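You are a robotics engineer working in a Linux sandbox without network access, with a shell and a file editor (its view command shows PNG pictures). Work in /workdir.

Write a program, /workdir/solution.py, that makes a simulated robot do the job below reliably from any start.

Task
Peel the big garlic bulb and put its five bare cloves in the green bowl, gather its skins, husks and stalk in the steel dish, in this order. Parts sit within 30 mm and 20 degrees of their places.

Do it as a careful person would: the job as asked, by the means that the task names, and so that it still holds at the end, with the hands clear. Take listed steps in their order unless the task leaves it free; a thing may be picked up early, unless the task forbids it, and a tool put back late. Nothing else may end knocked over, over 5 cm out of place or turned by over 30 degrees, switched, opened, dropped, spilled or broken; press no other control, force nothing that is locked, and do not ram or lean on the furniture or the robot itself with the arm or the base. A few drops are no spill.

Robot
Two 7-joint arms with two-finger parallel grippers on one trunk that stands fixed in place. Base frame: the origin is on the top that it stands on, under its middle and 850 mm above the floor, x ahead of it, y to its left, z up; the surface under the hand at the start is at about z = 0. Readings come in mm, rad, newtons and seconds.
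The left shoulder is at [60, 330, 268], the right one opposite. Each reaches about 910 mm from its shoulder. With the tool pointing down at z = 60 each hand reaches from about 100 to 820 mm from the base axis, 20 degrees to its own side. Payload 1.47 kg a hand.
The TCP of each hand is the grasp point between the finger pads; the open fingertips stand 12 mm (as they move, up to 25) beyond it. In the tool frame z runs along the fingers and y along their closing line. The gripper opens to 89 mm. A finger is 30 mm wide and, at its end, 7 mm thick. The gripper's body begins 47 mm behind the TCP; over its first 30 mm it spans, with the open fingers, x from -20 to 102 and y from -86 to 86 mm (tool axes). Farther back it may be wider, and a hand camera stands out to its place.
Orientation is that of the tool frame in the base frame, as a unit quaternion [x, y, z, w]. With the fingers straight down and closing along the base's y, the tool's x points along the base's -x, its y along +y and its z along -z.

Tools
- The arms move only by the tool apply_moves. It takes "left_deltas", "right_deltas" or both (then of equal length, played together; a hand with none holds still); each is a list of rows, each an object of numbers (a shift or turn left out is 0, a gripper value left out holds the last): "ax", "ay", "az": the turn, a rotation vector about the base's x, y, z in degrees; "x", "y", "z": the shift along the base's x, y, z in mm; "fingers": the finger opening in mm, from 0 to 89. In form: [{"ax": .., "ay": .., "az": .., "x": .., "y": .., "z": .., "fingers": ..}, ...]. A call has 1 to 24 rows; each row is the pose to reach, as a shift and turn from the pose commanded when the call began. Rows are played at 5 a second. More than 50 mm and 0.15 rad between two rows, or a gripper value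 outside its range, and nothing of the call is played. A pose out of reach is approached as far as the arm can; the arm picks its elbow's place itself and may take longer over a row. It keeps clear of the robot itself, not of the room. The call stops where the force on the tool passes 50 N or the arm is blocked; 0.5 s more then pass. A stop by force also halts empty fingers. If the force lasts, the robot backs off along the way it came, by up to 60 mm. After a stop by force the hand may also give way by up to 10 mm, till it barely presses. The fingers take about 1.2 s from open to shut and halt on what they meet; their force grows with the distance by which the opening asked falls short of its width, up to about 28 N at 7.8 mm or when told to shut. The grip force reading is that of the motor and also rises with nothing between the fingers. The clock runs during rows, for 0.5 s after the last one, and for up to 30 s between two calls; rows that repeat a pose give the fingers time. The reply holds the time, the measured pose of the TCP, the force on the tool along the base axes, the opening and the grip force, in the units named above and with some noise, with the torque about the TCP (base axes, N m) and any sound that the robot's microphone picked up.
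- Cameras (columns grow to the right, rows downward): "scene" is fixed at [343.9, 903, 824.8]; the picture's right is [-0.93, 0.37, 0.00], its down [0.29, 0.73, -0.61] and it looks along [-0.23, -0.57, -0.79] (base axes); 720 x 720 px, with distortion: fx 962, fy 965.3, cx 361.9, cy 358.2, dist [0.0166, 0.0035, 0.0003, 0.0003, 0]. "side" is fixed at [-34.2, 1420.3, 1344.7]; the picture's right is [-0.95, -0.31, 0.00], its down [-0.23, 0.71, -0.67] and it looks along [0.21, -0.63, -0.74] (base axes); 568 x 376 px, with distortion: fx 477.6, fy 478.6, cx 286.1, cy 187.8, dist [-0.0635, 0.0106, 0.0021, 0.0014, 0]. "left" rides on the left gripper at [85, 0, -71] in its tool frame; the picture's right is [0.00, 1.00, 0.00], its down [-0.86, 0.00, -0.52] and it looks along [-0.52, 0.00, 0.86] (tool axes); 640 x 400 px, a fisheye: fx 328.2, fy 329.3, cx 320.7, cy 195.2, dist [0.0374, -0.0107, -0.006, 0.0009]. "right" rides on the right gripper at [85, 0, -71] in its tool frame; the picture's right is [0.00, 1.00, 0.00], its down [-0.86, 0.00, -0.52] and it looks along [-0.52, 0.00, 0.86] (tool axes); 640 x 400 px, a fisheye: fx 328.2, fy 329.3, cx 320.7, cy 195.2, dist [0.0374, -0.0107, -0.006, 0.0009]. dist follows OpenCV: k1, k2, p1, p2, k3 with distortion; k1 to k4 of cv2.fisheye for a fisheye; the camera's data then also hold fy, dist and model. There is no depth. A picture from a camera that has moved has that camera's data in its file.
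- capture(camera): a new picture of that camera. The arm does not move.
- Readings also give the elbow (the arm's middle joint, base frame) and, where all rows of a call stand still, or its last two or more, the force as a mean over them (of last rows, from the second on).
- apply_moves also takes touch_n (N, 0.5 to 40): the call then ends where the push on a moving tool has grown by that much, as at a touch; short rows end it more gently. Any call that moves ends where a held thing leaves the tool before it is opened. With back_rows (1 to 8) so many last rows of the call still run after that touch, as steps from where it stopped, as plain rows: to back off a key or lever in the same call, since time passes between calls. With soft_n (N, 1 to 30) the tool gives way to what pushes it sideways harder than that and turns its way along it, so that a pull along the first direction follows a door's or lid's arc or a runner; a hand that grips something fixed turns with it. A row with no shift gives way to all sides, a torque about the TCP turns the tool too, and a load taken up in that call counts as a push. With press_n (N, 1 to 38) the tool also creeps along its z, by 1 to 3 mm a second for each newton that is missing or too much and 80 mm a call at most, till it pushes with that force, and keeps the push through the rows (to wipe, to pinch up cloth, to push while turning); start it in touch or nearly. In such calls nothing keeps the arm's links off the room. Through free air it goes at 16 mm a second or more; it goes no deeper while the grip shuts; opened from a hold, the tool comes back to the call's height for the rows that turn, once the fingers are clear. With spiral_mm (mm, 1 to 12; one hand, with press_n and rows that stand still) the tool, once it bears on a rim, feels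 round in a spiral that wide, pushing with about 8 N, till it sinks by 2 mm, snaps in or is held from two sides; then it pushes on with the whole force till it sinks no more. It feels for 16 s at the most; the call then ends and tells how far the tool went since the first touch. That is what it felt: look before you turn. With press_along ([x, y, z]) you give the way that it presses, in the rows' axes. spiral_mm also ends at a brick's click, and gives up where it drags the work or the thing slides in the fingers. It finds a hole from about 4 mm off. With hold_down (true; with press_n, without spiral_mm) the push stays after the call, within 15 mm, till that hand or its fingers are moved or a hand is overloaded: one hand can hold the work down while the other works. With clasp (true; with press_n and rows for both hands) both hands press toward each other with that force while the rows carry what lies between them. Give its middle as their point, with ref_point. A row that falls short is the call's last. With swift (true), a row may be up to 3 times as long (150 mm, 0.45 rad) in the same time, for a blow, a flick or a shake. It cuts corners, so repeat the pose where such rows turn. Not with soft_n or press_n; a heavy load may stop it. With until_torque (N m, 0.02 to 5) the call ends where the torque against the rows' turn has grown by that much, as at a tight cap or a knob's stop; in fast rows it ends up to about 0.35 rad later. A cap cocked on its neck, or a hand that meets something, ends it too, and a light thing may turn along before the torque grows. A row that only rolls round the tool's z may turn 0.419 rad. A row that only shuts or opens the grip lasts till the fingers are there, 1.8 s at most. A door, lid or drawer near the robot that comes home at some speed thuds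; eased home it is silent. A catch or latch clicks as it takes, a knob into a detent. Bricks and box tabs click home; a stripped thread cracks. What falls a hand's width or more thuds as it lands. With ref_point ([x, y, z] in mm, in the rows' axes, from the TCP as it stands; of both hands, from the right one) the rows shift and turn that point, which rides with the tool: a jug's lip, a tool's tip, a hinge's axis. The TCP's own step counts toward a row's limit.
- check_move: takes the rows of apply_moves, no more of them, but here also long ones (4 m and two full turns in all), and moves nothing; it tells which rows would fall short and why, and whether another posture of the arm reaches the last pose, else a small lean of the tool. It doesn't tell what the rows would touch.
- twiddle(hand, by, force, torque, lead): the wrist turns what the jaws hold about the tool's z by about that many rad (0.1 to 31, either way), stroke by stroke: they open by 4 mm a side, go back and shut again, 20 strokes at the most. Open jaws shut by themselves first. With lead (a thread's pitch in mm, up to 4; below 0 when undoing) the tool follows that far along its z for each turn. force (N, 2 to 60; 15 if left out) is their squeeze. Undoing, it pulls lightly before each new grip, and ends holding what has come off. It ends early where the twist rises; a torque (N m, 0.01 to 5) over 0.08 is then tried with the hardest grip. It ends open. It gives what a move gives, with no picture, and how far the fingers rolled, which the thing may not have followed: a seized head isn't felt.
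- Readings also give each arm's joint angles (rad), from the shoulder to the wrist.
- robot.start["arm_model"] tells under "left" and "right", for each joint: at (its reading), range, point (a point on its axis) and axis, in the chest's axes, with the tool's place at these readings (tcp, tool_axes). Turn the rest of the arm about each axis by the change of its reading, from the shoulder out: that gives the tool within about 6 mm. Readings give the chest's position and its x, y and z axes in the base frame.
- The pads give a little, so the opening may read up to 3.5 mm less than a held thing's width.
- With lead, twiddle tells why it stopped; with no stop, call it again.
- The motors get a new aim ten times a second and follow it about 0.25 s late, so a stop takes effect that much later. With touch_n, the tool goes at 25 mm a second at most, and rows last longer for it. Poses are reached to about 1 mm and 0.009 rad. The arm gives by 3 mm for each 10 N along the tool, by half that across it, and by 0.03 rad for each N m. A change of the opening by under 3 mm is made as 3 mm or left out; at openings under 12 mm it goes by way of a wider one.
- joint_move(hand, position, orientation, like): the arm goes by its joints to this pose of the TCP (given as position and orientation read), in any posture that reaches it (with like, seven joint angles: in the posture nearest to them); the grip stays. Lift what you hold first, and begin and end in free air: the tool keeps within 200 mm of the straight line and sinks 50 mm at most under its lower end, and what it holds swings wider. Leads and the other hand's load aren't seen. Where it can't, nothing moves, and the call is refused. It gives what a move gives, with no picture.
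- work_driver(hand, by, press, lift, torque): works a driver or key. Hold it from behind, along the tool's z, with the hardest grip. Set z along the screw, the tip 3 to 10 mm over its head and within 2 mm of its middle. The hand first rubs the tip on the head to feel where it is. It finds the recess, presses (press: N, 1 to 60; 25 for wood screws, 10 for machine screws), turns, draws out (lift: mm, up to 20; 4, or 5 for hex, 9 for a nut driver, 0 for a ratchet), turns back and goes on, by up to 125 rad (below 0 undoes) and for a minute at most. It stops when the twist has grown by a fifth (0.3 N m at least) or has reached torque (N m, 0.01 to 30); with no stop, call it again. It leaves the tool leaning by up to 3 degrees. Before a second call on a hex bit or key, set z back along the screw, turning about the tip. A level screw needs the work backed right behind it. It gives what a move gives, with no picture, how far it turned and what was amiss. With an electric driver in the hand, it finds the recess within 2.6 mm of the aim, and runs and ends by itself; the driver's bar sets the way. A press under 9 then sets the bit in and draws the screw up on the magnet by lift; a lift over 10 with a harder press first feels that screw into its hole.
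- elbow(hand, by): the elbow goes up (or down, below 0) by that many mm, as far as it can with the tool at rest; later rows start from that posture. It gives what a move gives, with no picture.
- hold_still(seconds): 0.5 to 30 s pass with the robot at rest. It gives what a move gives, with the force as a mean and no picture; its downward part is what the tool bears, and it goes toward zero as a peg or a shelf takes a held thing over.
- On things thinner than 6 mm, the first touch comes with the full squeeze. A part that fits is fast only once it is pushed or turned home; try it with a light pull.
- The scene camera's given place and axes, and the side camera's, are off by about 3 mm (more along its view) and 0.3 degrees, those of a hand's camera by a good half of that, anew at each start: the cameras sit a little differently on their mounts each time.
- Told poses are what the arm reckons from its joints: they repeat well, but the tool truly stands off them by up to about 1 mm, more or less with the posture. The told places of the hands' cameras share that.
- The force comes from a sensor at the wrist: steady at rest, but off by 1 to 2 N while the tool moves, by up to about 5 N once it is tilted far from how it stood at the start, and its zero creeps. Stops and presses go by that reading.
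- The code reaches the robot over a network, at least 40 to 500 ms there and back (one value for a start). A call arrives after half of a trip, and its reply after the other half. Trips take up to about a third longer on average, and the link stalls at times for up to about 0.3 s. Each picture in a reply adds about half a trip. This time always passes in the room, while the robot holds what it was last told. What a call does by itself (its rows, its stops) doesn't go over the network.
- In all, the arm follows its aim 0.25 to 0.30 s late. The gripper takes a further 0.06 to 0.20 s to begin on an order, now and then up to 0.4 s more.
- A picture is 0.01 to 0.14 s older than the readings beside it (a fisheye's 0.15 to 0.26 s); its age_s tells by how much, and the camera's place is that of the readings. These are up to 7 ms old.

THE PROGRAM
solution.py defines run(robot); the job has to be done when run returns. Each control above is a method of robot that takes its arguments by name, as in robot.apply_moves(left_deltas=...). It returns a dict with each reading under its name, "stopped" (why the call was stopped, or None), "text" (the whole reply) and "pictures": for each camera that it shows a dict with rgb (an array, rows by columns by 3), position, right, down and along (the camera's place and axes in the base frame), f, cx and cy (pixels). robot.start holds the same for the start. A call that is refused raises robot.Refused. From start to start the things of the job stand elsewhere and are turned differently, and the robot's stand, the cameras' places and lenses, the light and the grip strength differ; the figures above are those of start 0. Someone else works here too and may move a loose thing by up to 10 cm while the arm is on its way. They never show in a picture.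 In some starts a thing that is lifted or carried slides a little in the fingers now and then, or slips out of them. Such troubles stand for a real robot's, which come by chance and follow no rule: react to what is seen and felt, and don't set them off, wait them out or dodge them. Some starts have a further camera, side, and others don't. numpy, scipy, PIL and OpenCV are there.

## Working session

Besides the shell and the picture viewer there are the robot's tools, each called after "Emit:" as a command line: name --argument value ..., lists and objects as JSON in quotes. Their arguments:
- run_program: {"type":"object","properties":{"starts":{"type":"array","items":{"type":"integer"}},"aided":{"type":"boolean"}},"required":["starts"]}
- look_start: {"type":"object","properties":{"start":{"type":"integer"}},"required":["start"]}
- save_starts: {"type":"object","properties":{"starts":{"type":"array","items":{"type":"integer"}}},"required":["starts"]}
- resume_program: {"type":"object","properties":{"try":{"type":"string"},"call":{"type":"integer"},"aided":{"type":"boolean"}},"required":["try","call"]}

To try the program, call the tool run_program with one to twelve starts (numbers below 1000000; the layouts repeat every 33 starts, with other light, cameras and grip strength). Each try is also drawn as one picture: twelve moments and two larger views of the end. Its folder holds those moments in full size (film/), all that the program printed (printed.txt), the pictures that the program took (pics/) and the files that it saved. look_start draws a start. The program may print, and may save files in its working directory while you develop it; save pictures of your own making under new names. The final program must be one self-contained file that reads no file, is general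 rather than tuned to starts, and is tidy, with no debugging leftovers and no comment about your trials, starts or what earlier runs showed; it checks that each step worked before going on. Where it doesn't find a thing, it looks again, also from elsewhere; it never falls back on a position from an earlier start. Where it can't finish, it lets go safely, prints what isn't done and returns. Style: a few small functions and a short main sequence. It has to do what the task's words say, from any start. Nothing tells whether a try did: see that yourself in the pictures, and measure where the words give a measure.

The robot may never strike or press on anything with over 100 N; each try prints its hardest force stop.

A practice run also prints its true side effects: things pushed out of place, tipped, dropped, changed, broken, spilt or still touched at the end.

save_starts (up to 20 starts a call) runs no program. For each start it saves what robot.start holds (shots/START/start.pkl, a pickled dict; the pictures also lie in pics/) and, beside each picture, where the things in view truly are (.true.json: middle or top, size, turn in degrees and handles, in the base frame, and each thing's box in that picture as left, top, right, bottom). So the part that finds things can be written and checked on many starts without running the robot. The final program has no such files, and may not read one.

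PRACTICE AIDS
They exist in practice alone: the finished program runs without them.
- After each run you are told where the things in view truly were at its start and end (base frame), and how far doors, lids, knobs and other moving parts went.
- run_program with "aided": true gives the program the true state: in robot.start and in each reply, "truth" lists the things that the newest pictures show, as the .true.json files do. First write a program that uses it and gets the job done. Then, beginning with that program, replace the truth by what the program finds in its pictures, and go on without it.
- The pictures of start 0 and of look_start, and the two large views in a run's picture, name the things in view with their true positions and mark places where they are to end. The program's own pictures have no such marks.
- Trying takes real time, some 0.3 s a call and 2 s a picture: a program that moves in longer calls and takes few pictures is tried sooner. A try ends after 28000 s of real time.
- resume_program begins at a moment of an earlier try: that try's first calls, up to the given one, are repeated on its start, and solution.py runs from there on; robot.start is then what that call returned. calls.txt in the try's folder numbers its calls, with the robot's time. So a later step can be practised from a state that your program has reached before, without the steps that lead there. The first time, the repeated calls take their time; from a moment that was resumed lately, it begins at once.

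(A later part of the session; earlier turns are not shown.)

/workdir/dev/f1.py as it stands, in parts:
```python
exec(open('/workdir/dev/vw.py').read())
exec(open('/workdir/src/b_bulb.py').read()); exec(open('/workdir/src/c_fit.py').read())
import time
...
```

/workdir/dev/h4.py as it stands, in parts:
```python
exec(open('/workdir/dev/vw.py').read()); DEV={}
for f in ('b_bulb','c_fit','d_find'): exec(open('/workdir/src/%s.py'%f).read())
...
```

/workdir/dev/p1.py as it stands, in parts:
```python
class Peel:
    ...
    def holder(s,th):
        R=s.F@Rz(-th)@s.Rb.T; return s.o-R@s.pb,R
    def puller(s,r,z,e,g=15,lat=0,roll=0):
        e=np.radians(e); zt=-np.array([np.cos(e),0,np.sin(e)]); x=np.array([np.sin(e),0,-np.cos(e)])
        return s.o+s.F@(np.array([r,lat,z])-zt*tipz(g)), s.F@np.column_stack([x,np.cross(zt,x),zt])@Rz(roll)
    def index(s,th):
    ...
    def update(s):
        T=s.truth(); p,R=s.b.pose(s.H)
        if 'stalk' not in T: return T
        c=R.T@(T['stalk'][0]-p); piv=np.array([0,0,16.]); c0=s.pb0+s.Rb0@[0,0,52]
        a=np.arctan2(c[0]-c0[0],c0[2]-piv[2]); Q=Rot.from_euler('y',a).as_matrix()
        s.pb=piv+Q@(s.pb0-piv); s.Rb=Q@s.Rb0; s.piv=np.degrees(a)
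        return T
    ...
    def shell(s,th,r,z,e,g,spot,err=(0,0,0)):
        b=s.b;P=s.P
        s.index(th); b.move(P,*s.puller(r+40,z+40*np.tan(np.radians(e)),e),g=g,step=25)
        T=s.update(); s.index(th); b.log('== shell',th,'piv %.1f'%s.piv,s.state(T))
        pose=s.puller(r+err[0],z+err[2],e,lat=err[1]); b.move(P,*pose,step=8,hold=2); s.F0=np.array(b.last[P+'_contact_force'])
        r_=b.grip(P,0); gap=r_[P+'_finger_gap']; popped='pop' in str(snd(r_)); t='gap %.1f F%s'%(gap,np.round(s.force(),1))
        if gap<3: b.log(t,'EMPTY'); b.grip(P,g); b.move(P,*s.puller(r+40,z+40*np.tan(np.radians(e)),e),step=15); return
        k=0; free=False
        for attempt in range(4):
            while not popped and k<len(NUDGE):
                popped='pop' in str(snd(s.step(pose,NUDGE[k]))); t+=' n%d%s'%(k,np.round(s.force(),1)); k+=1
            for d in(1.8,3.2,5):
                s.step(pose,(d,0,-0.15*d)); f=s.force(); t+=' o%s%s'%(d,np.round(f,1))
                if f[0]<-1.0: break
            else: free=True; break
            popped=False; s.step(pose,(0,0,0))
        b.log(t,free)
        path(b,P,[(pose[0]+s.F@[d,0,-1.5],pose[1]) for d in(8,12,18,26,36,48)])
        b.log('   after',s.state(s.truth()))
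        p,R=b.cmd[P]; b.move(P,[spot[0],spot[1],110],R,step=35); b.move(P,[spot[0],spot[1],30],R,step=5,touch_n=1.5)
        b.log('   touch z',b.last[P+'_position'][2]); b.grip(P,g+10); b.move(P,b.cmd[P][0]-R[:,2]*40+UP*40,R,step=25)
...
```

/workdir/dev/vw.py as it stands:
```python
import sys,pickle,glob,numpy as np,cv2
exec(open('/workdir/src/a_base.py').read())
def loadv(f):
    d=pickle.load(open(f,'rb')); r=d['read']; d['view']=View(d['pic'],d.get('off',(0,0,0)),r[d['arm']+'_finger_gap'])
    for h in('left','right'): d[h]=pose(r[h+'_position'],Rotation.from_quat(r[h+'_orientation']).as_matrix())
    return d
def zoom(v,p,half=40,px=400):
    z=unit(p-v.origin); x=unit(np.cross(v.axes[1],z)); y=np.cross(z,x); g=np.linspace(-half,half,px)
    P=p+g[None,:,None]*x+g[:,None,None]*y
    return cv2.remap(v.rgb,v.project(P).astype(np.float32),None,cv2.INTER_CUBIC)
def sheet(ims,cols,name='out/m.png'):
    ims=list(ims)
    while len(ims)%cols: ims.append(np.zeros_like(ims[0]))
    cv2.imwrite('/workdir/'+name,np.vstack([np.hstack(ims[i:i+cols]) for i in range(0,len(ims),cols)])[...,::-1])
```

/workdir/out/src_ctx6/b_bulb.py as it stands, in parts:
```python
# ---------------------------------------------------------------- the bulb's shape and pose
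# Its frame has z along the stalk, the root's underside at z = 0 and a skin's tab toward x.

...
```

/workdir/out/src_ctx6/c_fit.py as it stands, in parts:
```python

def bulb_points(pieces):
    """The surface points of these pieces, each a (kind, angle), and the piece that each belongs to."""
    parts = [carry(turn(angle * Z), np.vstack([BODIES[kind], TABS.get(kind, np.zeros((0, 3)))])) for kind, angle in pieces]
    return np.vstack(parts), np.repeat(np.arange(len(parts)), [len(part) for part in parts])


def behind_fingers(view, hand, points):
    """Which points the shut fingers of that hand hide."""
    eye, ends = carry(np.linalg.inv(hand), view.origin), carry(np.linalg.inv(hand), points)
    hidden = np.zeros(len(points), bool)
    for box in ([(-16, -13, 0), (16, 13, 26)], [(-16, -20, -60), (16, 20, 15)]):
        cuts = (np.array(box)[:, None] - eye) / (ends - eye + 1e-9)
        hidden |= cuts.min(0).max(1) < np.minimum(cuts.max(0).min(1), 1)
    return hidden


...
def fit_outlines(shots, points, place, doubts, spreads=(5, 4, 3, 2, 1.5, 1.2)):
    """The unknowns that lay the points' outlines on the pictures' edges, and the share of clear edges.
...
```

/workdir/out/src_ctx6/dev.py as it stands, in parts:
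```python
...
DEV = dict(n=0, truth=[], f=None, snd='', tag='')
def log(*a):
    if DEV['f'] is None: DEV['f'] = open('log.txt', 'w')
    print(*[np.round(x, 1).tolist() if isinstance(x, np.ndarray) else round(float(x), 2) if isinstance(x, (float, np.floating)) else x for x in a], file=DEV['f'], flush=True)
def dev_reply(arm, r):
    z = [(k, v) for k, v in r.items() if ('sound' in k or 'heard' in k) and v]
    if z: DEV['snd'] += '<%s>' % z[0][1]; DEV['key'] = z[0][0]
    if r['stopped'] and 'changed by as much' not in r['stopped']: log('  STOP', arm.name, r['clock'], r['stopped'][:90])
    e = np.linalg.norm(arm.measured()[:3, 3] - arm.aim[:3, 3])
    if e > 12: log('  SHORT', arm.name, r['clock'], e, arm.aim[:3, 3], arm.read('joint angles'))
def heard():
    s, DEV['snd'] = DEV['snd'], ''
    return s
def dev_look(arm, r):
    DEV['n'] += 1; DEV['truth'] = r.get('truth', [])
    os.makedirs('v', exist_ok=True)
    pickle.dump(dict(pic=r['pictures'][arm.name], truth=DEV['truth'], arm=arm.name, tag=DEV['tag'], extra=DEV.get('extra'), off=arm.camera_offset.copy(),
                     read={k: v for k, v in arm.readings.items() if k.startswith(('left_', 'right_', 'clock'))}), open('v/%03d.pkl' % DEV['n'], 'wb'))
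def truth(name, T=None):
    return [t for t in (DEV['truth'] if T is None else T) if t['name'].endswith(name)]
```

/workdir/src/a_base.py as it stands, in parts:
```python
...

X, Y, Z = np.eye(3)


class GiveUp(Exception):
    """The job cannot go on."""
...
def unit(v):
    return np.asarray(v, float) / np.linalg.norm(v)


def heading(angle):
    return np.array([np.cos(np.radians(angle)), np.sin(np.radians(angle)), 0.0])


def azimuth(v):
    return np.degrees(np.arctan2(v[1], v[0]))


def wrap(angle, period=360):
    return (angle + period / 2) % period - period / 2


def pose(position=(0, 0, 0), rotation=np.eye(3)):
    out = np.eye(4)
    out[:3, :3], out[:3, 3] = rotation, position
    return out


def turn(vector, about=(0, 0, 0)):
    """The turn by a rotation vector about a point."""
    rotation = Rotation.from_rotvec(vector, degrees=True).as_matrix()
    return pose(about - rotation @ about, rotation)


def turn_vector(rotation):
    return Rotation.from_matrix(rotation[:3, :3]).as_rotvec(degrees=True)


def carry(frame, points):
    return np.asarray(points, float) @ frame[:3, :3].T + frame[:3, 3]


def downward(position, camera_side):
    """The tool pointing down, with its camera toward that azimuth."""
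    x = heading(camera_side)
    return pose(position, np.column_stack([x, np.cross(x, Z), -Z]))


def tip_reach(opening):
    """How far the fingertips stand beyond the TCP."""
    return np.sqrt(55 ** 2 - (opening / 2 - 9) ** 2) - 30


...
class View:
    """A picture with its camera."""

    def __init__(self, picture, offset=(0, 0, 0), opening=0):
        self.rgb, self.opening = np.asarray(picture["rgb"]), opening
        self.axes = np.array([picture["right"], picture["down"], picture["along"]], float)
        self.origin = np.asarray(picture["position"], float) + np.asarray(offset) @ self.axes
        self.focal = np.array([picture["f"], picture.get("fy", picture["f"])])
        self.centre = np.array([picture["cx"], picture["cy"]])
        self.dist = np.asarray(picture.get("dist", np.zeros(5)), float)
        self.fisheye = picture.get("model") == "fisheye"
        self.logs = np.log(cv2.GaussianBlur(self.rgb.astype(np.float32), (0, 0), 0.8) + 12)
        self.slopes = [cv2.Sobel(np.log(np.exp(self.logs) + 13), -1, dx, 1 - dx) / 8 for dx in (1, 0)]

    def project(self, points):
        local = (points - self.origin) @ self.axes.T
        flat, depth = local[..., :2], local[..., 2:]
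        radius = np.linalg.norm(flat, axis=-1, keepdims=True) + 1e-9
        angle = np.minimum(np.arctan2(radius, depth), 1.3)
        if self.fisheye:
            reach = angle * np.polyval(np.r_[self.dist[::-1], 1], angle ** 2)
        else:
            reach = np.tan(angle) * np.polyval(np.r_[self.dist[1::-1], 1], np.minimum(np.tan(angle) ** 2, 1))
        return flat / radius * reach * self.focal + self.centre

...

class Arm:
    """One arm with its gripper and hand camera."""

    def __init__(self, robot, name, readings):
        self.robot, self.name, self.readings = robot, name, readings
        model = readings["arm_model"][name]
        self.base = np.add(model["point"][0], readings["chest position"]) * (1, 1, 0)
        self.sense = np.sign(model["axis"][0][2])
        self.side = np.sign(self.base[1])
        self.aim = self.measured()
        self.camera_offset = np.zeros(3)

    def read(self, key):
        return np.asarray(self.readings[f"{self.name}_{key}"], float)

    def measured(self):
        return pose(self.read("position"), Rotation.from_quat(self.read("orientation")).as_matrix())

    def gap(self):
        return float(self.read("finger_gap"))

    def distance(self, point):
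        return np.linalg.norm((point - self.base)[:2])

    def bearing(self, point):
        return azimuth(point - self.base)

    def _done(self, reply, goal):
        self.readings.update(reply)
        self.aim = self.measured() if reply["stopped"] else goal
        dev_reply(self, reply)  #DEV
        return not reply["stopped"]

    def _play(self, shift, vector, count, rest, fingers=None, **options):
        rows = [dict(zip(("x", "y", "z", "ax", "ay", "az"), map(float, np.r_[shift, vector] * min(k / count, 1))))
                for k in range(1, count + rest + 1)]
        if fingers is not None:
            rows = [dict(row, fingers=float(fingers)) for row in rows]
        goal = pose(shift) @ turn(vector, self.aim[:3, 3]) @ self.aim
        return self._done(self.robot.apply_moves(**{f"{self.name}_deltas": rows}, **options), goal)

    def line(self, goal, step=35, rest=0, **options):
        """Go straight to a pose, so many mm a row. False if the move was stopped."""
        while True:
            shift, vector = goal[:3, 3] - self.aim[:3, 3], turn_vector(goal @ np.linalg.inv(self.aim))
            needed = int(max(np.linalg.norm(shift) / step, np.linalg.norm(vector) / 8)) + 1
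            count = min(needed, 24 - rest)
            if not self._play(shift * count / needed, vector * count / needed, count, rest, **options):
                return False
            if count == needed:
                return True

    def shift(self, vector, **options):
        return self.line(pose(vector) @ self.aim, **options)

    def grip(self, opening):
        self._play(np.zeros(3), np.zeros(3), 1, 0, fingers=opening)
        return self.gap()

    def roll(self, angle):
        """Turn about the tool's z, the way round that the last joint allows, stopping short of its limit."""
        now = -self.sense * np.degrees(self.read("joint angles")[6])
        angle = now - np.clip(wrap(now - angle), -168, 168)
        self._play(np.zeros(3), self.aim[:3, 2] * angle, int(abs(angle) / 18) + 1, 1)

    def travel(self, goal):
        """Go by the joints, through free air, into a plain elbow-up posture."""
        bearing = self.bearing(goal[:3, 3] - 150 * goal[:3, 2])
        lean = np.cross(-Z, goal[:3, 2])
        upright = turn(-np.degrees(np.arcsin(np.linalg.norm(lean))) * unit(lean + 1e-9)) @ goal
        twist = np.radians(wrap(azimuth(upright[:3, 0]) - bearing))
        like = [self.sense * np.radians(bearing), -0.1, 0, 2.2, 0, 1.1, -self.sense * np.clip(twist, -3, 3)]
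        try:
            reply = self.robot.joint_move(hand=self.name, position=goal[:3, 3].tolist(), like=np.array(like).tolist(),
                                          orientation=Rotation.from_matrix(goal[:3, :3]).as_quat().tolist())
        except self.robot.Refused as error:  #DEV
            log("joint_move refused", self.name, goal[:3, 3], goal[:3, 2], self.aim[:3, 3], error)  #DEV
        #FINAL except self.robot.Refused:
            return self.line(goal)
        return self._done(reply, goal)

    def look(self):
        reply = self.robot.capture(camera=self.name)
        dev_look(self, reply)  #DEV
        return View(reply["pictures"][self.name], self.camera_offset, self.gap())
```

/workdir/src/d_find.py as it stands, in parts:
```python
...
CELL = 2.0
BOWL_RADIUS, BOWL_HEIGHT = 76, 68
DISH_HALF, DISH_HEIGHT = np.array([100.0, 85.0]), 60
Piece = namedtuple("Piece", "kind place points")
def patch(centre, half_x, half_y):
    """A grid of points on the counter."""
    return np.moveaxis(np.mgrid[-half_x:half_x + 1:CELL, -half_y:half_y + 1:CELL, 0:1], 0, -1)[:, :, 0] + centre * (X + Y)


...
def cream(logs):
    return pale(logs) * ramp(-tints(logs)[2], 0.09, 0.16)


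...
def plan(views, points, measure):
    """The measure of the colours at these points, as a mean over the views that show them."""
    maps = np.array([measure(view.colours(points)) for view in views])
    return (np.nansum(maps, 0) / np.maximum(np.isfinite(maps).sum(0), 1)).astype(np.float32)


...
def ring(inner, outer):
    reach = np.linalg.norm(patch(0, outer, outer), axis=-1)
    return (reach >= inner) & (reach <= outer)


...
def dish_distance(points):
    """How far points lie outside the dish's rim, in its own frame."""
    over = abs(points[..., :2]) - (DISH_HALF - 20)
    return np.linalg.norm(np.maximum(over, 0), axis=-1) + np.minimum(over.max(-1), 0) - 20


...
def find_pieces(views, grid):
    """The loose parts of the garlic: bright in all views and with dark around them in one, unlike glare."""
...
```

```bash
cd /workdir; grep -h '^touch' runs/07[4-9]*/log.txt | tr '\n' ' '; python3 - <<'E'
s=open('/workdir/src/a_base.py').read()
a=s.index('class Arm:')
s=s[:a]+'''class Arm:
    """One arm with its gripper and hand camera."""

    def __init__(self, robot, name, readings):
        self.robot, self.name, self.readings = robot, name, readings
        model = readings["arm_model"][name]
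        self.base = np.add(model["point"][0], readings["chest position"]) * (X + Y)
        self.sense = np.sign(model["axis"][0][2])
        self.side = np.sign(self.base[1])
        self.aim = self.measured()
        self.camera_offset = np.zeros(3)
        self.sounds, self.shut, self.halted_at = "", False, None

    def read(self, key):
        return np.asarray(self.readings[f"{self.name}_{key}"], float)

    def measured(self):
        return pose(self.read("position"), Rotation.from_quat(self.read("orientation")).as_matrix())

    def gap(self):
        return float(self.read("finger_gap"))

    def holds(self):
        return self.shut and self.gap() > 3

    def distance(self, point):
        return np.linalg.norm((point - self.base)[:2])

    def bearing(self, point):
        return azimuth(point - self.base)

    def over(self, point, camera_side=0):
        """Fingertips at the point, the camera that far round from outward. Near the base the tool leans in,
        which keeps the elbow from swinging out behind."""
        bearing = self.bearing(point)
        lean = 25 * (self.distance(point) < NEAR) * heading(bearing + 90)
        return turn(lean, point) @ downward(point + 25 * Z, bearing + camera_side)

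    def _done(self, reply, goal):
        self.readings.update(reply)
        self.sounds += str(reply.get("heard") or "")
        self.aim = goal
        if reply["stopped"]:
            self.aim = self.halted_at = self.measured()
        dev_reply(self, reply)  #DEV
        return not reply["stopped"]

    def _play(self, shift, vector, count, rest, fingers=None, **options):
        rows = [dict(zip(("x", "y", "z", "ax", "ay", "az"), map(float, np.r_[shift, vector] * min(k / count, 1))))
                for k in range(1, count + rest + 1)]
        if fingers is not None:
            rows = [dict(row, fingers=float(fingers)) for row in rows]
        goal = pose(shift) @ turn(vector, self.aim[:3, 3]) @ self.aim
        return self._done(self.robot.apply_moves(**{f"{self.name}_deltas": rows}, **options), goal)

    def line(self, goal, step=35, rest=0, **options):
        """Go straight to a pose, so many mm a row. False if the move was stopped."""
        while rest or not np.allclose(goal, self.aim, atol=1e-3):
            shift, vector = goal[:3, 3] - self.aim[:3, 3], turn_vector(goal @ np.linalg.inv(self.aim))
            needed = int(max(np.linalg.norm(shift) / step, np.linalg.norm(vector) / 8)) + 1
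            count = min(needed, 24 - rest)
            if not self._play(shift * count / needed, vector * count / needed, count, rest, **options):
                return False
            if count == needed:
                break
        return True

    def shift(self, vector, **options):
        return self.line(pose(vector) @ self.aim, **options)

    def grip(self, opening):
        self.shut = opening == 0
        self._play(np.zeros(3), np.zeros(3), 1, 0, fingers=min(opening, 89))
        return self.gap()

    def roll(self, angle):
        """Turn about the tool's z, the way round that the last joint allows, stopping short of its limit."""
        now = -self.sense * np.degrees(self.read("joint angles")[6])
        angle = now - np.clip(wrap(now - angle), -168, 168)
        if abs(angle) > 2:
            self._play(np.zeros(3), self.aim[:3, 2] * angle, int(abs(angle) / 18) + 1, 1)

    def _swing(self, goal):
        """Go by the joints into a plain elbow-up posture, in two halves if the arc would bow out too far."""
        ends = self.aim[:3, 3], goal[:3, 3]
        if np.allclose(goal, self.aim, atol=1e-3):
            return True
        bow = self.base + heading(np.mean([self.bearing(p) for p in ends])) * np.mean([self.distance(p) for p in ends])
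        if bow[0] > FRONT + 20:
            middle = np.array([FRONT - 30, bow[1], max(p[2] for p in ends)])
            return self._swing(downward(middle, self.bearing(middle))) and self._swing(goal)
        bearing = self.bearing(goal[:3, 3] - 150 * goal[:3, 2])
        lean = np.cross(-Z, goal[:3, 2])
        upright = turn(-np.degrees(np.arcsin(np.linalg.norm(lean))) * unit(lean + 1e-9)) @ goal
        twist = np.radians(wrap(azimuth(upright[:3, 0]) - bearing))
        like = [self.sense * np.radians(bearing), -0.1, 0, 2.2, 0, 1.1, -self.sense * np.clip(twist, -3, 3)]
        try:
            reply = self.robot.joint_move(hand=self.name, position=goal[:3, 3].tolist(), like=np.array(like).tolist(),
                                          orientation=Rotation.from_matrix(goal[:3, :3]).as_quat().tolist())
        except self.robot.Refused as error:  #DEV
            log("joint_move refused", self.name, goal[:3, 3], goal[:3, 2], self.aim[:3, 3], str(error)[:150])  #DEV
        #FINAL except self.robot.Refused:
            return self.line(goal)
        return self._done(reply, goal)

    def travel(self, goal):
        """Go up into free air, across, and down to the goal."""
        for _ in range(2):
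            if self.line(aloft(self.aim)) and self._swing(aloft(goal)) and self.line(goal):
                return
        raise GiveUp(f"the {self.name} arm's way is blocked")

    def park(self):
        self.travel(downward([260, 510 * self.side, 300], 0))

    def look(self):
        reply = self.robot.capture(camera=self.name)
        dev_look(self, reply)  #DEV
        return View(reply["pictures"][self.name], self)


'''
s=s.replace('''    def __init__(self, picture, offset=(0, 0, 0), opening=0):
        self.rgb, self.opening = np.asarray(picture["rgb"]), opening
''','''    def __init__(self, picture, arm):
        self.arm, self.opening = arm, arm.gap()
        self.rgb = np.asarray(picture["rgb"])  #DEV
''').replace('np.asarray(offset) @ self.axes','arm.camera_offset @ self.axes').replace('cv2.GaussianBlur(self.rgb.astype(np.float32)','cv2.GaussianBlur(np.float32(picture["rgb"])')
s=s.replace('''        self.dist = np.asarray(picture.get("dist", np.zeros(5)), float)
        self.fisheye = picture.get("model") == "fisheye"
''','''        self.dist = np.r_[picture["dist"][::-1], 1]
''').replace('picture.get("fy", picture["f"])','picture["fy"]').replace('''        if self.fisheye:
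            reach = angle * np.polyval(np.r_[self.dist[::-1], 1], angle ** 2)
        else:
            reach = np.tan(angle) * np.polyval(np.r_[self.dist[1::-1], 1], np.minimum(np.tan(angle) ** 2, 1))
        return flat / radius * reach * self.focal + self.centre''','''        return flat / radius * angle * np.polyval(self.dist, angle ** 2) * self.focal + self.centre''').replace('"""A picture with its camera."""','"""A picture of a hand\'s fisheye camera."""')
s=s.replace('''X, Y, Z = np.eye(3)
''','''X, Y, Z = np.eye(3)
NEAR, FAR = 290, 700    # the distances from its base between which an arm works upright
FRONT, HIGH = 375, 200  # a hand travels behind this x and above this z
''')
s=s.replace('''def tip_reach(''','''def aloft(frame):
    return pose([min(FRONT - frame[0, 3], 0), 0, max(HIGH - frame[2, 3], 0)]) @ frame


def tip_reach(''')
open('/workdir/src/a_base.py','w').write(s)
s=open('/workdir/dev/vw.py').read()
s=s.replace("d['view']=View(d['pic'],d.get('off',(0,0,0)),r[d['arm']+'_finger_gap'])","d['view']=View(d['pic'],type('A',(),dict(name=d['arm'],camera_offset=d.get('off',np.zeros(3)),gap=lambda s:r[d['arm']+'_finger_gap']))())")
open('/workdir/dev/vw.py','w').write(s)
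s=open('/workdir/src/b_bulb.py').read()
s=s.replace("# Its frame has z along the stalk, the root's underside at z = 0 and a skin's tab toward x.","# Its frame has z along the stalk and a skin's tab toward x; z = 0 is the counter while it stands on its board.\n\nROOT = 8.5\nANGLES = {\"skin\": (0, 180), \"husk\": (162, 90, 18, 306, 234), \"clove\": (18, 90, 162, 234, 306)}\n")
s=s[:s.index('\n\ndef bulb_points')] if 'def bulb_points' in s else s
open('/workdir/src/b_bulb.py','w').write(s)
s=open('/workdir/src/c_fit.py').read()
a=s.index('def bulb_points'); b=s.index('def behind_fingers')
s=s[:a]+'''def bulb_points(left):
    """The surface points of the stalk and of the pieces left on it, given as their angles by kind."""
    parts = [(kind, angle) for kind in left for angle in left[kind] if kind != "clove" or angle not in left["husk"]]
    return np.vstack([BODIES["stalk"]] + [carry(turn(angle * Z), shapes[kind])
                                          for kind, angle in parts for shapes in (BODIES, TABS) if kind in shapes])


'''+s[b:]
open('/workdir/src/c_fit.py','w').write(s)
E
cat >> src/d_find.py <<'E'


def bulb_pose(views, rough):
    """The pose of the standing bulb: its place from its outline, its turn from its pale and purple tabs."""
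    def tab_share(kind, measure, angle):
        ends = TABS[kind][TABS[kind][:, 2] > TABS[kind][:, 2].max() - 5][::9]
        return plan(views, np.array([carry(frame @ turn((angle + own) * Z), ends) for own in ANGLES[kind]]), measure).mean()

    body = np.vstack([BODIES["stalk"], BODIES["skin"], BODIES["skin"] * (-1, -1, 1)])
    shift, _ = fit_outlines([(view, None) for view in views], body, lambda shift, shot: pose([*shift, 0]) @ rough,
                            np.full(2, 6.0), (7, 5, 3, 2, 1.5))
    frame = pose([*shift, 0]) @ rough
    angle = max(range(0, 360, 3), key=lambda angle: tab_share("skin", pale, angle) + tab_share("husk", purple, angle))
    return frame @ turn(angle * Z)


E
cat > src/e_room.py <<'E'
# ---------------------------------------------------------------- the counter and the room on it

FINDERS = {"bulb": find_bulb, "bowl": find_bowl, "dish": find_dish}
VESSELS = {"clove": "bowl", "skin": "dish", "husk": "dish", "stalk": "dish"}
RADII = {"clove": 20, "skin": 33, "husk": 25, "stalk": 44, "bulb": 32}
VANTAGES = ([(350, 400, 330), (350, 130, 330)], [(290, 560, 380), (370, 260, 400)], [(220, 620, 300), (330, 60, 280)])
WHOLE = patch(np.array([260, 0, 0]), 330, 760)


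def block(low, high):
    return np.mgrid[tuple(slice(a, b, 1j * ((b - a) // 10 + 2)) for a, b in zip(low, high))].reshape(3, -1).T


def hand_points(opening):
    """Points that fill the fingers, the gripper's body and its camera, in the tool's frame."""
    half, tip = opening / 2, tip_reach(opening)
    finger = np.vstack([block((-15, half, tip - 11), (15, half + 7, tip)), block((-15, half, -22), (15, half + 14, tip - 11)),
                        block((-15, half, -47), (15, half + 45, -22))])
    return np.vstack([finger, finger * (1, -1, 1), block((-22, -52, -125), (22, 52, -47)),
                      block((-56, -30, -122), (-32, 30, -85)), block((22, -22, -102), (108, 22, -68))])


def disc(centre, radius):
    return patch(centre, radius, radius)[ring(0, radius)]


def apart(a, b):
    return np.linalg.norm((a - b)[..., :2], axis=-1)


def views_over(arm, place):
    """Hover over a place and look from one side after another; yields the views so far, from the second on."""
    views = []
    for side in (60, -60, -150, 150):
        arm.travel(aloft(arm.over(place * (X + Y), side) @ pose(-175 * Z)))
        views.append(arm.look())
        if len(views) > 1:
            yield views


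class Counter:
    """What stands and lies on the counter."""

    def __init__(self, arms):
        self.arms = arms
        self.poses, self.boards, self.loose, self.foreign = {}, [], [], []
        self.gathered = dict.fromkeys(VESSELS, 0)

    def place(self, name):
        return self.poses[name][:3, 3]

    def free_arm(self, place):
        """The arm nearest to a place, with the other one out of its way."""
        arm, other = sorted(self.arms, key=lambda arm: arm.distance(place))
        other.park()
        return arm

    def survey(self, vantages):
        views = []
        for arm in sorted(self.arms, key=lambda arm: -arm.side * arm.aim[1, 3]):
            arm.park()
        for arm in self.arms:
            for x, y, z in vantages:
                arm.travel(downward([x, y * arm.side, z], 0) @ turn(5 * Y))
                views.append(arm.look())
            arm.park()
        return views

    def search(self, *names):
        """Find these things anywhere, from other vantages if need be. Returns the views that showed them."""
        DEV['tag'] = 'survey'  #DEV
        for vantages in VANTAGES:
            views = self.survey(vantages)
            found = {name: FINDERS[name](views, WHOLE) for name in names}
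            log('search', {k: None if v is None else np.round(v[:2, 3]).tolist() for k, v in found.items()})  #DEV
            if all(frame is not None for frame in found.values()):
                self.poses.update(found)
                return views
        raise GiveUp("the " + " and the ".join(name for name in names if found[name] is None) + " can't be seen")

    def locate(self, arm, name):
        """Find a thing again from right above, following it if it has been moved. Returns the views."""
        for _ in range(4):
            DEV['tag'] = name  #DEV
            last = self.place(name)
            for views in views_over(arm, last):
                found = FINDERS[name](views, patch(last, 240, 240))
                dev_found(name, found, last)  #DEV
                if found is not None:
                    self.poses[name] = found
                    break
            else:
                self.search(name)
            if found is not None and apart(found[:3, 3], last) < 25:
                return views
        raise GiveUp(f"the {name} doesn't stay in one place")

    def outside(self, name, points):
        """How far points lie outside the rim of the bowl or the dish."""
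        if name == "bowl":
            return apart(points, self.place(name)) - BOWL_RADIUS
        return dish_distance(carry(np.linalg.inv(self.poses[name]), points))

    def spots(self, kind, arm):
        """Places where that arm can put such a thing down: the roomy ones first, from the far side and the front."""
        spots = np.array([(x, arm.side * y, 0.0) for y in range(480, -481, -10) for x in range(400, 150, -10)])
        spots = spots[::-1] if kind in ("clove", "stalk", "bulb") else spots
        spots = spots[np.argsort(-spots[:, 0] // 40, kind="stable")]
        vessel = self.place(VESSELS.get(kind, "bulb"))
        fetcher = min(self.arms, key=lambda other: other.distance(vessel))
        reach = [apart(spots, other.base) > NEAR for other in self.arms]
        spots = spots[np.all(reach + [apart(spots, other.base) < FAR for other in (arm, fetcher)], axis=0)]
        room = [self.outside(name, spots) - 22 for name in ("bowl", "dish")]
        room += [apart(spots, board) - 72 for board in self.boards]
        room += [apart(spots, piece.place) - RADII[piece.kind] for piece in self.loose + self.foreign]
        room = np.minimum(np.min(room, axis=0) - RADII[kind], 18)
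        return spots[np.argsort(-room, kind="stable")][:max((room > 0).sum(), 50)]

    def clearest(self, choices, but=None):
        """Of (points, answer) pairs, the first answer whose points keep well clear of everything, else the best."""
        rims = {name: patch(self.place(name), 130, 130) for name in ("bowl", "dish")}
        things = [(rims[name][abs(self.outside(name, rims[name])) < 1], height)
                  for name, height in (("bowl", BOWL_HEIGHT), ("dish", DISH_HEIGHT))]
        things += [(disc(board, 72), 8) for board in self.boards]
        things += [(piece.points, 28) for piece in self.loose + self.foreign if piece is not but]
        tree = spatial.cKDTree(np.vstack([points + z * Z for points, height in things for z in range(height, 0, -10)]))
        best = -np.inf, None
        for points, answer in choices:
            low = points[points[:, 2] < 90]
            gap = min(tree.query(low, distance_upper_bound=20)[0].min(initial=20), (FRONT + 125 - points[:, 0].max()) / 2 + 5)
            best = max(best, (gap, answer), key=lambda pair: pair[0])
            if gap > 10:
                break
        DEV['gap'] = best[0]  #DEV
        return best[1]

    def note(self, kind, place):
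        self.loose.append(Piece(kind, place * (X + Y), disc(place, RADII[kind] // 2 * 2)))

    def strays(self, views, grid):
        """The pieces that the views show outside the vessels and that were not there at the start."""
        return [piece for piece in find_pieces(views, grid)
                if 0 < piece.place[0] < 480 and min(self.outside(name, piece.place) for name in ("bowl", "dish")) > 0
                and min(arm.distance(piece.place) for arm in self.arms) > 80
                and all(apart(piece.place, other.place) > 30 for other in self.foreign)]

    def look_for(self, arm, wanted):
        """Look closely where a piece should lie and note what lies about. Returns it, if it is there."""
        DEV['tag'] = 'piece'  #DEV
        for views in views_over(arm, wanted.place):
            seen = self.strays(views, patch(wanted.place, 140, 140))
            found = [piece for piece in seen if piece.kind == wanted.kind and apart(piece.place, wanted.place) < 30]
            if found:
                break
        dev_pieces(wanted, seen)  #DEV
        known = [piece for piece in self.loose if piece is not wanted and apart(piece.place, wanted.place) > 30]
        self.loose = known + [piece for piece in seen if apart(piece.place, wanted.place) < 30
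                              or all(apart(piece.place, other.place) > 25 for other in known)]
        return min(found, key=lambda piece: apart(piece.place, wanted.place), default=None)

    def take_stock(self, vantages):
        """Survey the counter, and look closely at whatever lies there unaccounted for."""
        DEV['tag'] = 'stock'  #DEV
        for piece in self.strays(self.survey(vantages), WHOLE):
            near = abs(piece.place[1]) < 480 or min(self.outside(name, piece.place) for name in ("bowl", "dish")) < 80
            if near and all(apart(piece.place, other.place) > 30 for other in self.loose):
                self.look_for(self.free_arm(piece.place), piece)
        log('stock', [(p.kind, np.round(p.place[:2]).tolist()) for p in self.loose], self.gathered)  #DEV


E
cat > src/f_peel.py <<'E'
# ---------------------------------------------------------------- peeling

Tab = namedtuple("Tab", "radius height slope width opening seating lay_height")
PINCHES = {"skin": Tab(25.5, 49, 25, 19, 29, (2.5, 4.5), 48), "husk": Tab(11.3, 59, 0, 9, 15, (3, 6, 8.5, 11), 30)}


def tab_pose(tab):
    """The fingertips at a tab that stands toward the bulb's x, pointing inward, the camera at the root's side."""
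    z = -(np.cos(np.radians(tab.slope)) * X + np.sin(np.radians(tab.slope)) * Z)
    return pose([tab.radius, 0, tab.height] - z * tip_reach(tab.width), np.column_stack([np.cross(z, Y), -Y, z]))


class Bulb:
    """The bulb in the holder's fingers, and the pieces left on it."""

    def __init__(self, counter, holder, standing):
        self.counter, self.holder = counter, holder
        self.puller, = (arm for arm in counter.arms if arm is not holder)
        self.hold = np.linalg.inv(holder.measured()) @ standing
        self.mismatch = np.zeros(3)
        self.left = {kind: list(angles) for kind, angles in ANGLES.items()}
        places = [np.array([350.0, y, 112]) for y in sorted(range(-100, 101, 20), key=abs)]
        place = max(places, key=lambda p: min(counter.outside("bowl", p), counter.outside("dish", p), 90))
        self.work = pose(place) @ turn(-30 * holder.side * X) @ pose(-26 * Z) @ turn(-90 * holder.side * Z)

    def frame(self):
        if not self.holder.holds():
            raise GiveUp("the bulb has slipped out of the fingers")
        return pose(self.mismatch) @ self.holder.measured() @ self.hold

    def tug(self):
        """The force between the two hands."""
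        return (self.puller.read("contact_force") - self.holder.read("contact_force")) / 2

    def regrip(self, height):
        """Stand the bulb on the counter, loosen the fingers and take the stalk straight from above, that far up."""
        hand, lean = self.holder, np.linalg.inv(self.hold)
        stands = (pose(spot - ROOT * Z) @ turn((hand.bearing(spot) - azimuth(lean[:3, 0])) * Z) @ lean
                  for spot in self.counter.spots("bulb", hand))
        goal = self.counter.clearest((carry(goal, hand_points(20)), goal) for goal in stands)
        hand.travel(pose(16 * Z) @ goal)
        hand.line(pose(-6 * Z) @ goal, step=3, touch_n=2)
        standing = self.frame()
        log('regrip', hand.readings['clock'], standing[:3, 3], DEV['gap'])  #DEV
        standing[2, 3] = -ROOT
        hand.grip(18)
        hand.line(downward(carry(standing, height * Z), azimuth(goal[:3, 0])), step=8, rest=1)
        hand.grip(0)
        self.hold = np.linalg.inv(hand.measured()) @ standing
        self.hold[1, 3] = 0
        hand.shift(60 * Z, step=15)

    def face(self, angle, toward):
        """Roll the bulb till that side of it faces that way."""
        axes = self.holder.aim[:3, :3]
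        self.holder.roll(wrap(azimuth(toward @ axes) - azimuth(self.frame()[:3, :3] @ heading(angle) @ axes)))

    def present(self, angle, tab):
        """Hold that side of the bulb before the puller, which stands ready for such a tab."""
        hand, ready = self.holder, tab_pose(tab) @ pose(-45 * Z)
        work = self.work @ downward(self.hold[2, 3] * Z, 90 * hand.side)
        if apart(self.puller.aim[:3, 3], (self.work @ ready)[:3, 3]) > 45:
            self.puller.travel(self.work @ ready)
        if np.linalg.norm(hand.aim[:3, 2:] - work[:3, 2:]) > 0.1:
            hand.travel(work)
        self.face(angle, self.work[:3, 0])
        self.puller.line(self.frame() @ turn(angle * Z) @ ready, rest=1)

    def shot(self, arm):
        DEV['extra'] = dict(hold=self.hold, left={k: list(v) for k, v in self.left.items()}, holder=self.holder.name, mismatch=self.mismatch.copy())  #DEV
        return arm.look(), self.holder.measured()

    def fit(self, shots, doubts):
        """Correct the bulb's pose in the fingers; with more doubts also the cameras' places and the arms' mismatch."""
        def parts(unknowns):
            shift, vector, *offsets = np.r_[unknowns, np.zeros(15 - len(unknowns))].reshape(5, 3)
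            return self.hold @ pose(shift) @ turn(vector, 87 * Z), *offsets

        def place(unknowns, shot):
            (view, hand), (hold, own, other, mismatch) = shot, parts(unknowns)
            error = -own @ view.axes if view.arm is self.holder else self.mismatch + mismatch - other @ view.axes
            return pose(error) @ hand @ hold

        unknowns, quality = fit_outlines(shots, bulb_points(self.left), place, np.array(doubts, float))
        log('   fit', unknowns, quality)  #DEV
        self.hold, own, other, mismatch = parts(unknowns)
        self.holder.camera_offset += own
        self.puller.camera_offset += other
        self.mismatch += mismatch
        return quality

    def calibrate(self):
        DEV['tag'] = 'cal'  #DEV
        shots = []
        for angle, roll in ((0, -60), (90, 0), (180, 60), (270, 0)):
            self.present(angle + 20, PINCHES["skin"])
            self.puller.line(self.puller.aim @ turn(roll * Z))
            shots += [self.shot(arm) for arm in (self.puller, self.holder)[:1 if roll else 2]]
        self.fit(shots, [2, 2, 2, 3, 3, 6] + [2.5] * 6 + [0.7] * 3)

    def bears(self, kind, angle):
        """Look whether a piece is still on: a skin hides the purple, a husk shows it, a clove stands out in cream."""
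        DEV['tag'] = 'bears-%s-%d' % (kind, angle)  #DEV
        self.present(angle + 80 * (kind == "clove"), PINCHES["skin"])
        radius, measure = (20, cream) if kind == "clove" else (26, purple)
        belly = carry(self.frame() @ turn(angle * Z), block((radius - 2, -6, 21), (radius + 2, 6, 26)))
        share = plan([self.shot(self.puller)[0]], belly[None], measure).mean()
        DEV['shares'] = DEV.get('shares', []) + [(angle, round(float(share), 2))]  #DEV
        return (share > 0.3) != (kind == "skin")


def take_bulb(counter):
    """Pick the bulb up by its stalk."""
    for _ in range(4):
        hand = counter.free_arm(counter.place("bulb"))
        hand.grip(36)
        counter.boards.append(counter.place("bulb"))
        standing = bulb_pose(counter.locate(hand, "bulb"), counter.poses["bulb"])
        dev_bulb(standing)  #DEV
        goal = hand.over(carry(standing, 78 * Z))
        hand.travel(pose(35 * Z) @ goal)
        if hand.line(goal, step=5, rest=1, touch_n=4) and 6 < hand.grip(0) < 14:
            bulb = Bulb(counter, hand, standing)
            hand.shift(60 * Z, step=15)
            if hand.holds():
                counter.boards.append(standing[:3, 3])
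                return bulb
        hand.grip(36)
    raise GiveUp("the bulb's stalk can't be gripped")


def follows(bulb, outward, zero):
    """Whether the pinched piece comes along without resistance."""
    for distance, bound in ((1.7, 0.5), (2, 0.8)):
        bulb.puller.shift(distance * outward, rest=2)
        DEV['t'] += ' O%.1f' % ((zero - bulb.tug()) @ outward)  #DEV
        if (zero - bulb.tug()) @ outward > bound:
            return False
    return True


def reseat(bulb, tab, upward):
    """Push a piece that has come half loose back onto the root."""
    hand, home = bulb.puller, bulb.puller.aim
    zero = bulb.tug()
    for depth in tab.seating:
        hand.sounds = ""
        hand.line(pose(-depth * upward) @ home, rest=1)
        DEV['t'] += ' D%.1f%s' % ((bulb.tug() - zero) @ upward, hand.sounds)  #DEV
        if "snap" in hand.sounds and (tab is PINCHES["skin"] or (bulb.tug() - zero) @ upward > 5):
            break
    hand.line(pose(-1.5 * upward) @ home, rest=1)


def pinch_off(bulb, tab, frame, settle):
    """Pinch a tab, a little aside each time, till its piece comes free; then draw it out."""
    hand, goal = bulb.puller, frame @ tab_pose(tab)
    outward, across, upward = frame[:3, :3].T
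    for aside in (0, 1.2, -1.2, 1.8, -1.8):
        here = pose(aside * across) @ goal
        hand.line(here, step=8, rest=2)
        zero, hand.sounds = bulb.tug(), ""
        hand.grip(0)
        DEV['t'] += ' | g%.1f%s' % (hand.gap(), hand.sounds)  #DEV
        if not hand.holds():
            break
        if aside == 0 or "pop" in hand.sounds:
            if follows(bulb, outward, zero):
                hand.shift(45 * outward, step=15)
                return
            hand.line(here)
            if settle or hand.sounds.count("pop") > hand.sounds.count("snap"):
                reseat(bulb, tab, upward)
                break
        hand.grip(tab.opening)
    hand.grip(tab.opening)
    hand.line(goal @ pose(-45 * Z), step=15)


def lay_down(bulb, kind):
    """Lay a piece that hangs by its tab on the counter, hollow side down."""
    hand, counter, tab = bulb.puller, bulb.counter, PINCHES[kind]
    middle = carry(np.linalg.inv(tab_pose(tab)), 35 * Z)

    def lay(spot, side):
        goal = downward(spot + tab.lay_height * Z, hand.bearing(spot) + side) @ turn(tab.slope * Y)
        goal = pose((spot - carry(goal, middle)) * (X + Y)) @ goal
        return carry(goal, hand_points(tab.opening + 8)), (spot, goal)

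    spot, goal = counter.clearest(lay(spot, side) for spot in counter.spots(kind, hand) for side in (0, 50, -50))
    if hand.side * (spot[1] - bulb.work[1, 3]) < 260:
        bulb.holder.park()
    hand.travel(pose(16 * Z) @ goal)
    if hand.holds():
        hand.line(pose(-8 * Z) @ goal, step=4, touch_n=1.5)
    log('   lay', kind, spot[:2], DEV['gap'], hand.holds(), hand.aim[2, 3], hand.readings['clock'])  #DEV
    counter.note(kind, spot if hand.holds() else hand.halted_at[:3, 3])
    hand.grip(tab.opening + 8)
    hand.shift(60 * Z)


def pull_off(bulb, kind, angle):
    tab, hand = PINCHES[kind], bulb.puller
    for attempt in range(3):
        DEV['tag'] = 'aim-%s-%d' % (kind, angle); DEV['t'] = ''  #DEV
        bulb.present(angle, tab)
        hand.grip(tab.opening)
        bulb.fit([bulb.shot(arm) for arm in (hand, bulb.holder)], [1.5, 1.5, 1.5, 3, 3, 3])
        pinch_off(bulb, tab, bulb.frame() @ turn(angle * Z), settle=attempt == 1)
        log(kind, angle, DEV['t'], hand.holds(), heard())  #DEV
        if hand.holds():
            bulb.left[kind].remove(angle)
            lay_down(bulb, kind)
            return


def tip_down(bulb, kind, angle, contact, beyond=0):
    """Tilt the bulb with that side down, and lower it till the contact point meets the counter at a free spot.
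    Returns the spot, where the piece will lie, or None if nothing met the counter."""
    hand, counter = bulb.holder, bulb.counter
    lean, contact = turn(-52 * hand.side * X), carry(turn(angle * Z), contact)
    lying = lean @ turn((90 * hand.side - angle) * Z)
    lying = pose(-carry(lying, contact) - beyond * hand.side * Y) @ lying
    grasp = lying @ np.linalg.inv(bulb.hold)
    points = np.vstack([carry(grasp, hand_points(30)), carry(lying, bulb_points(bulb.left)[::40])])
    spot = counter.clearest((points + spot, spot) for spot in counter.spots(kind, hand))
    bulb.puller.park()
    hand.travel(aloft(pose(spot + grasp[:3, 3]) @ lean @ downward(0 * Z, 0)))
    bulb.face(angle, hand.side * lean[:3, 1])
    hand.shift(spot - beyond * hand.side * Y + 8 * Z - carry(bulb.frame(), contact), step=25, rest=1)
    missed = hand.shift(-13 * Z, step=2, touch_n=1.5)
    DEV['t'] = '%s %d at %s gap %.0f touch %.1f' % (kind, angle, spot[:2], DEV['gap'], carry(bulb.frame(), contact)[2])  #DEV
    return None if missed else spot


def press_off(bulb, kind, angle):
    """Press a clove against the counter till it snaps off the root, and lift the bulb away from it."""
    hand = bulb.holder
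    spot = tip_down(bulb, kind, angle, (24, 0, 19.5))
    if spot is not None:
        hand.shift(0 * Z, rest=2)
        zero, hand.sounds, peak = hand.read("contact_force")[2], "", 0
        for _ in range(8):
            hand.shift(carry(turn(-25 * hand.side * X), -1.3 * Z), rest=1)
            push = hand.read("contact_force")[2] - zero
            peak = max(peak, push)
            DEV['t'] += ' %.1f%s' % (push, hand.sounds)  #DEV
            if "pop" in hand.sounds or push < peak - 2 or push > 18:
                break
        hand.shift(carry(turn(-52 * hand.side * X), [0, -25 * hand.side, -3]), step=4)
        bulb.left[kind].remove(angle)
        bulb.counter.note(kind, spot)
    hand.shift(60 * Z)
    log(DEV['t'], heard(), hand.readings['clock'])  #DEV


def strip(bulb, kind, take_off):
    """Take all pieces of a kind off, and see that they are gone."""
    for _ in range(4):
        for angle in list(bulb.left[kind]):
            take_off(bulb, kind, angle)
        DEV['shares'] = []  #DEV
        bulb.left[kind] = [angle for angle in ANGLES[kind] if bulb.bears(kind, angle)]
        log('inspect', kind, DEV['shares'], bulb.left[kind])  #DEV
        if not bulb.left[kind]:
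            return
    raise GiveUp(f"a {kind} doesn't come off")


def lay_stalk(bulb):
    hand = bulb.holder
    spot = tip_down(bulb, "stalk", azimuth(-np.linalg.inv(bulb.hold)[:3, 0]), (9, 0, 9), beyond=44)
    log(DEV['t'])  #DEV
    hand.grip(30)
    bulb.counter.note("stalk", hand.aim[:3, 3] if spot is None else spot)
    hand.shift(-50 * hand.aim[:3, 2], step=15)


E
cat > src/g_main.py <<'E'
# ---------------------------------------------------------------- gathering

COUNTS = {"clove": 5, "skin": 2, "husk": 5, "stalk": 1}
DISH_SPOTS = [(-45, 0, 0), (45, 0, 0), (0, -35, 0), (0, 35, 0), (-50, 35, 0), (50, -35, 0), (50, 35, 0), (-10, -10, 0)]


def pick_up(counter, arm, piece, attempt):
    """Grip a lying piece from above: a skin across its width, the others where they are narrowest."""
    def grasp(side):
        closing = heading(arm.bearing(piece.place) + side + 90)
        spread = (piece.points - piece.place) @ closing
        return np.ptp(spread) + CELL, arm.over(piece.place + closing * (spread.min() + spread.max()) / 2 + 2 * Z, side)

    grasps = sorted(map(grasp, range(-150, 151, 15)), key=lambda pair: -pair[0] if piece.kind == "skin" else pair[0])
    grasps = [(min(width + 18, 89), goal) for width, goal in grasps if width < 75][3 * (attempt % 4):] or [(89, grasps[0][1])]
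    opening, goal = counter.clearest(((carry(goal, hand_points(opening)), (opening, goal)) for opening, goal in grasps), but=piece)
    arm.grip(opening)
    arm.travel(pose(35 * Z) @ goal)
    arm.line(goal, step=5, touch_n=3)
    DEV['t'] = 'pick %s %s open %.0f clear %.0f z %.1f' % (piece.kind, arm.name, opening, DEV['gap'], arm.measured()[2, 3])  #DEV
    arm.grip(0)
    DEV['t'] += ' gap %.1f' % arm.gap()  #DEV
    arm.shift(60 * Z, step=15)
    log(DEV['t'], '-> %.1f' % arm.gap(), heard())  #DEV
    return arm.holds()


def put_in(counter, arm, kind):
    """Let the held piece down into its vessel."""
    vessel = VESSELS[kind]
    counter.locate(arm, vessel)
    number = sum(counter.gathered[other] for other in VESSELS if VESSELS[other] == vessel)
    spot = np.array(DISH_SPOTS[number % len(DISH_SPOTS)]) * (vessel == "dish")
    opening = arm.gap() + 12
    points = np.vstack([hand_points(opening), block((-RADII[kind], -10, 0), (RADII[kind], 10, 22))])
    goals = (arm.over(carry(counter.poses[vessel], share * spot + height * Z), side)
             for share, height in ((1, 20), (1, 30), (0.6, 30), (0, 40)) for side in (0, 30, -30, 60, -60, 90, -90, 130, -130))
    goal = counter.clearest((carry(goal, points), goal) for goal in goals)
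    arm.travel(pose(50 * Z) @ goal)
    if arm.holds():
        arm.line(goal, step=5, touch_n=3)
    held = arm.holds()
    log('   put', kind, held, DEV['gap'], arm.measured()[:3, 3], arm.readings['clock'])  #DEV
    arm.grip(opening)
    arm.shift(60 * Z)
    return held


def fetch(counter, wanted, attempt):
    """Take a piece from the counter to its vessel; if it slips on the way, note where."""
    arm = counter.free_arm(counter.place(VESSELS[wanted.kind]))
    piece = counter.look_for(arm, wanted)
    if piece is None or not pick_up(counter, arm, piece, attempt):
        return False
    counter.loose = [other for other in counter.loose if other is not piece]
    if put_in(counter, arm, piece.kind) or counter.outside(VESSELS[piece.kind], arm.halted_at[:3, 3]) < -15:
        counter.gathered[piece.kind] += 1
    else:
        counter.note(piece.kind, arm.halted_at[:3, 3])
    return True


def gather(counter, kinds):
    """Fetch all pieces of these kinds, till a survey shows none left."""
    for vantages in VANTAGES:
        for kind in kinds:
            failures = 0
            while failures < 10 and (wanted := [piece for piece in counter.loose if piece.kind == kind]):
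                failures += not fetch(counter, wanted[0], failures)
        counter.take_stock(vantages)
        if all(counter.gathered[kind] >= COUNTS[kind] for kind in kinds) and not any(p.kind in kinds for p in counter.loose):
            return
    raise GiveUp(f"not every {' and '.join(kinds)} could be gathered")


def let_go(counter, arm):
    """Set down whatever the hand holds, and get it out of the way."""
    if arm.holds():
        spot = counter.spots("bulb", arm)[0]
        arm.travel(arm.over(spot + 100 * Z))
        arm.line(arm.over(spot + 3 * Z), step=5, touch_n=2)
        arm.grip(arm.gap() + 20)
    arm.park()


def run(robot):
    readings = dict(robot.start)
    counter = Counter([Arm(robot, name, readings) for name in ("left", "right")])
    try:
        views = counter.search("bulb", "bowl", "dish")
        counter.foreign = [piece for piece in counter.strays(views, WHOLE) if apart(piece.place, counter.place("bulb")) > 60]
        log('foreign', [(p.kind, np.round(p.place[:2]).tolist()) for p in counter.foreign])  #DEV
        bulb = take_bulb(counter)
        bulb.regrip(103)
        bulb.calibrate()
        strip(bulb, "skin", pull_off)
        strip(bulb, "husk", pull_off)
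        bulb.puller.park()
        bulb.regrip(82)
        strip(bulb, "clove", press_off)
        lay_stalk(bulb)
        gather(counter, ["clove"])
        gather(counter, ["skin", "husk", "stalk"])
        log('DONE', readings['clock'])  #DEV
    except GiveUp as reason:
        log('GIVEUP', reason, readings['clock'])  #DEV
        missing = [f"{COUNTS[kind] - count} {kind}(s)" for kind, count in counter.gathered.items() if count < COUNTS[kind]]
        print(f"Not done: {reason}. Not yet gathered: {', '.join(missing) or 'nothing that is known of'}.")
        for arm in sorted(counter.arms, key=Arm.holds):
            let_go(counter, arm)
E
cat >> src/dev.py <<'E'

def dev_found(name, found, last):
    t = truth({'bulb': 'big garlic stalk', 'bowl': 'bowl', 'dish': 'steel dish'}[name])
    if found is None or np.linalg.norm((found[:3, 3] - last)[:2]) > 10 or (t and np.linalg.norm(found[:2, 3] - t[0]['centre'][:2]) > 5):
        log('   locate', name, None if found is None else found[:2, 3], DEV['score'], 'last', last[:2], 'true', t and t[0]['centre'][:2])
def dev_bulb(T):
    t = truth('big garlic stalk')
    log('bulb', T[:2, 3], azimuth(T[:3, 0]), 'true', t and (t[0]['centre'], t[0]['yaw']))
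def dev_pieces(wanted, seen):
    o = []
    for p in seen:
        T = [t for t in DEV['truth'] if 'garlic' in t['name'] and 'board' not in t['name']]
        t = min(T, key=lambda t: np.linalg.norm(t['centre'][:2] - p.place[:2])) if T else None
        e = np.linalg.norm(t['centre'][:2] - p.place[:2]) if t else 0
        if np.linalg.norm(p.place - wanted.place) < 30 or (t and (e > 14 or not t['name'].endswith(p.kind))):
            o.append('%s %s %s%s' % (p.kind, np.round(p.place - wanted.place)[:2].astype(int).tolist(), DEV['feats'][tuple(p.place)][:3], '' if not t else ' (%s %.0f)' % (t['name'][-5:], e)))
    log('  look', DEV['n'], wanted.kind, np.round(wanted.place[:2]), '; '.join(o))


E
cat > mkf.sh <<'E'
#!/bin/bash
cat src/a_base.py src/dev.py src/b_bulb.py src/c_fit.py src/d_find.py src/e_room.py src/f_peel.py src/g_main.py > solution.py
python3 -c "exec(open('solution.py').read())"; wc -l solution.py
E
chmod +x mkf.sh; ./mkf.sh; python3 -m pyflakes solution.py 2>&1 | head
```

```text
touch 0.2 touch 0.76 touch -0.38 touch 0.36 touch -0.05 touch -0.28 touch 0.67 touch -0.58 touch 0.27 touch -0.55 touch 0.24 touch -0.02 1095 solution.py
python3.13: No module named pyflakes
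```

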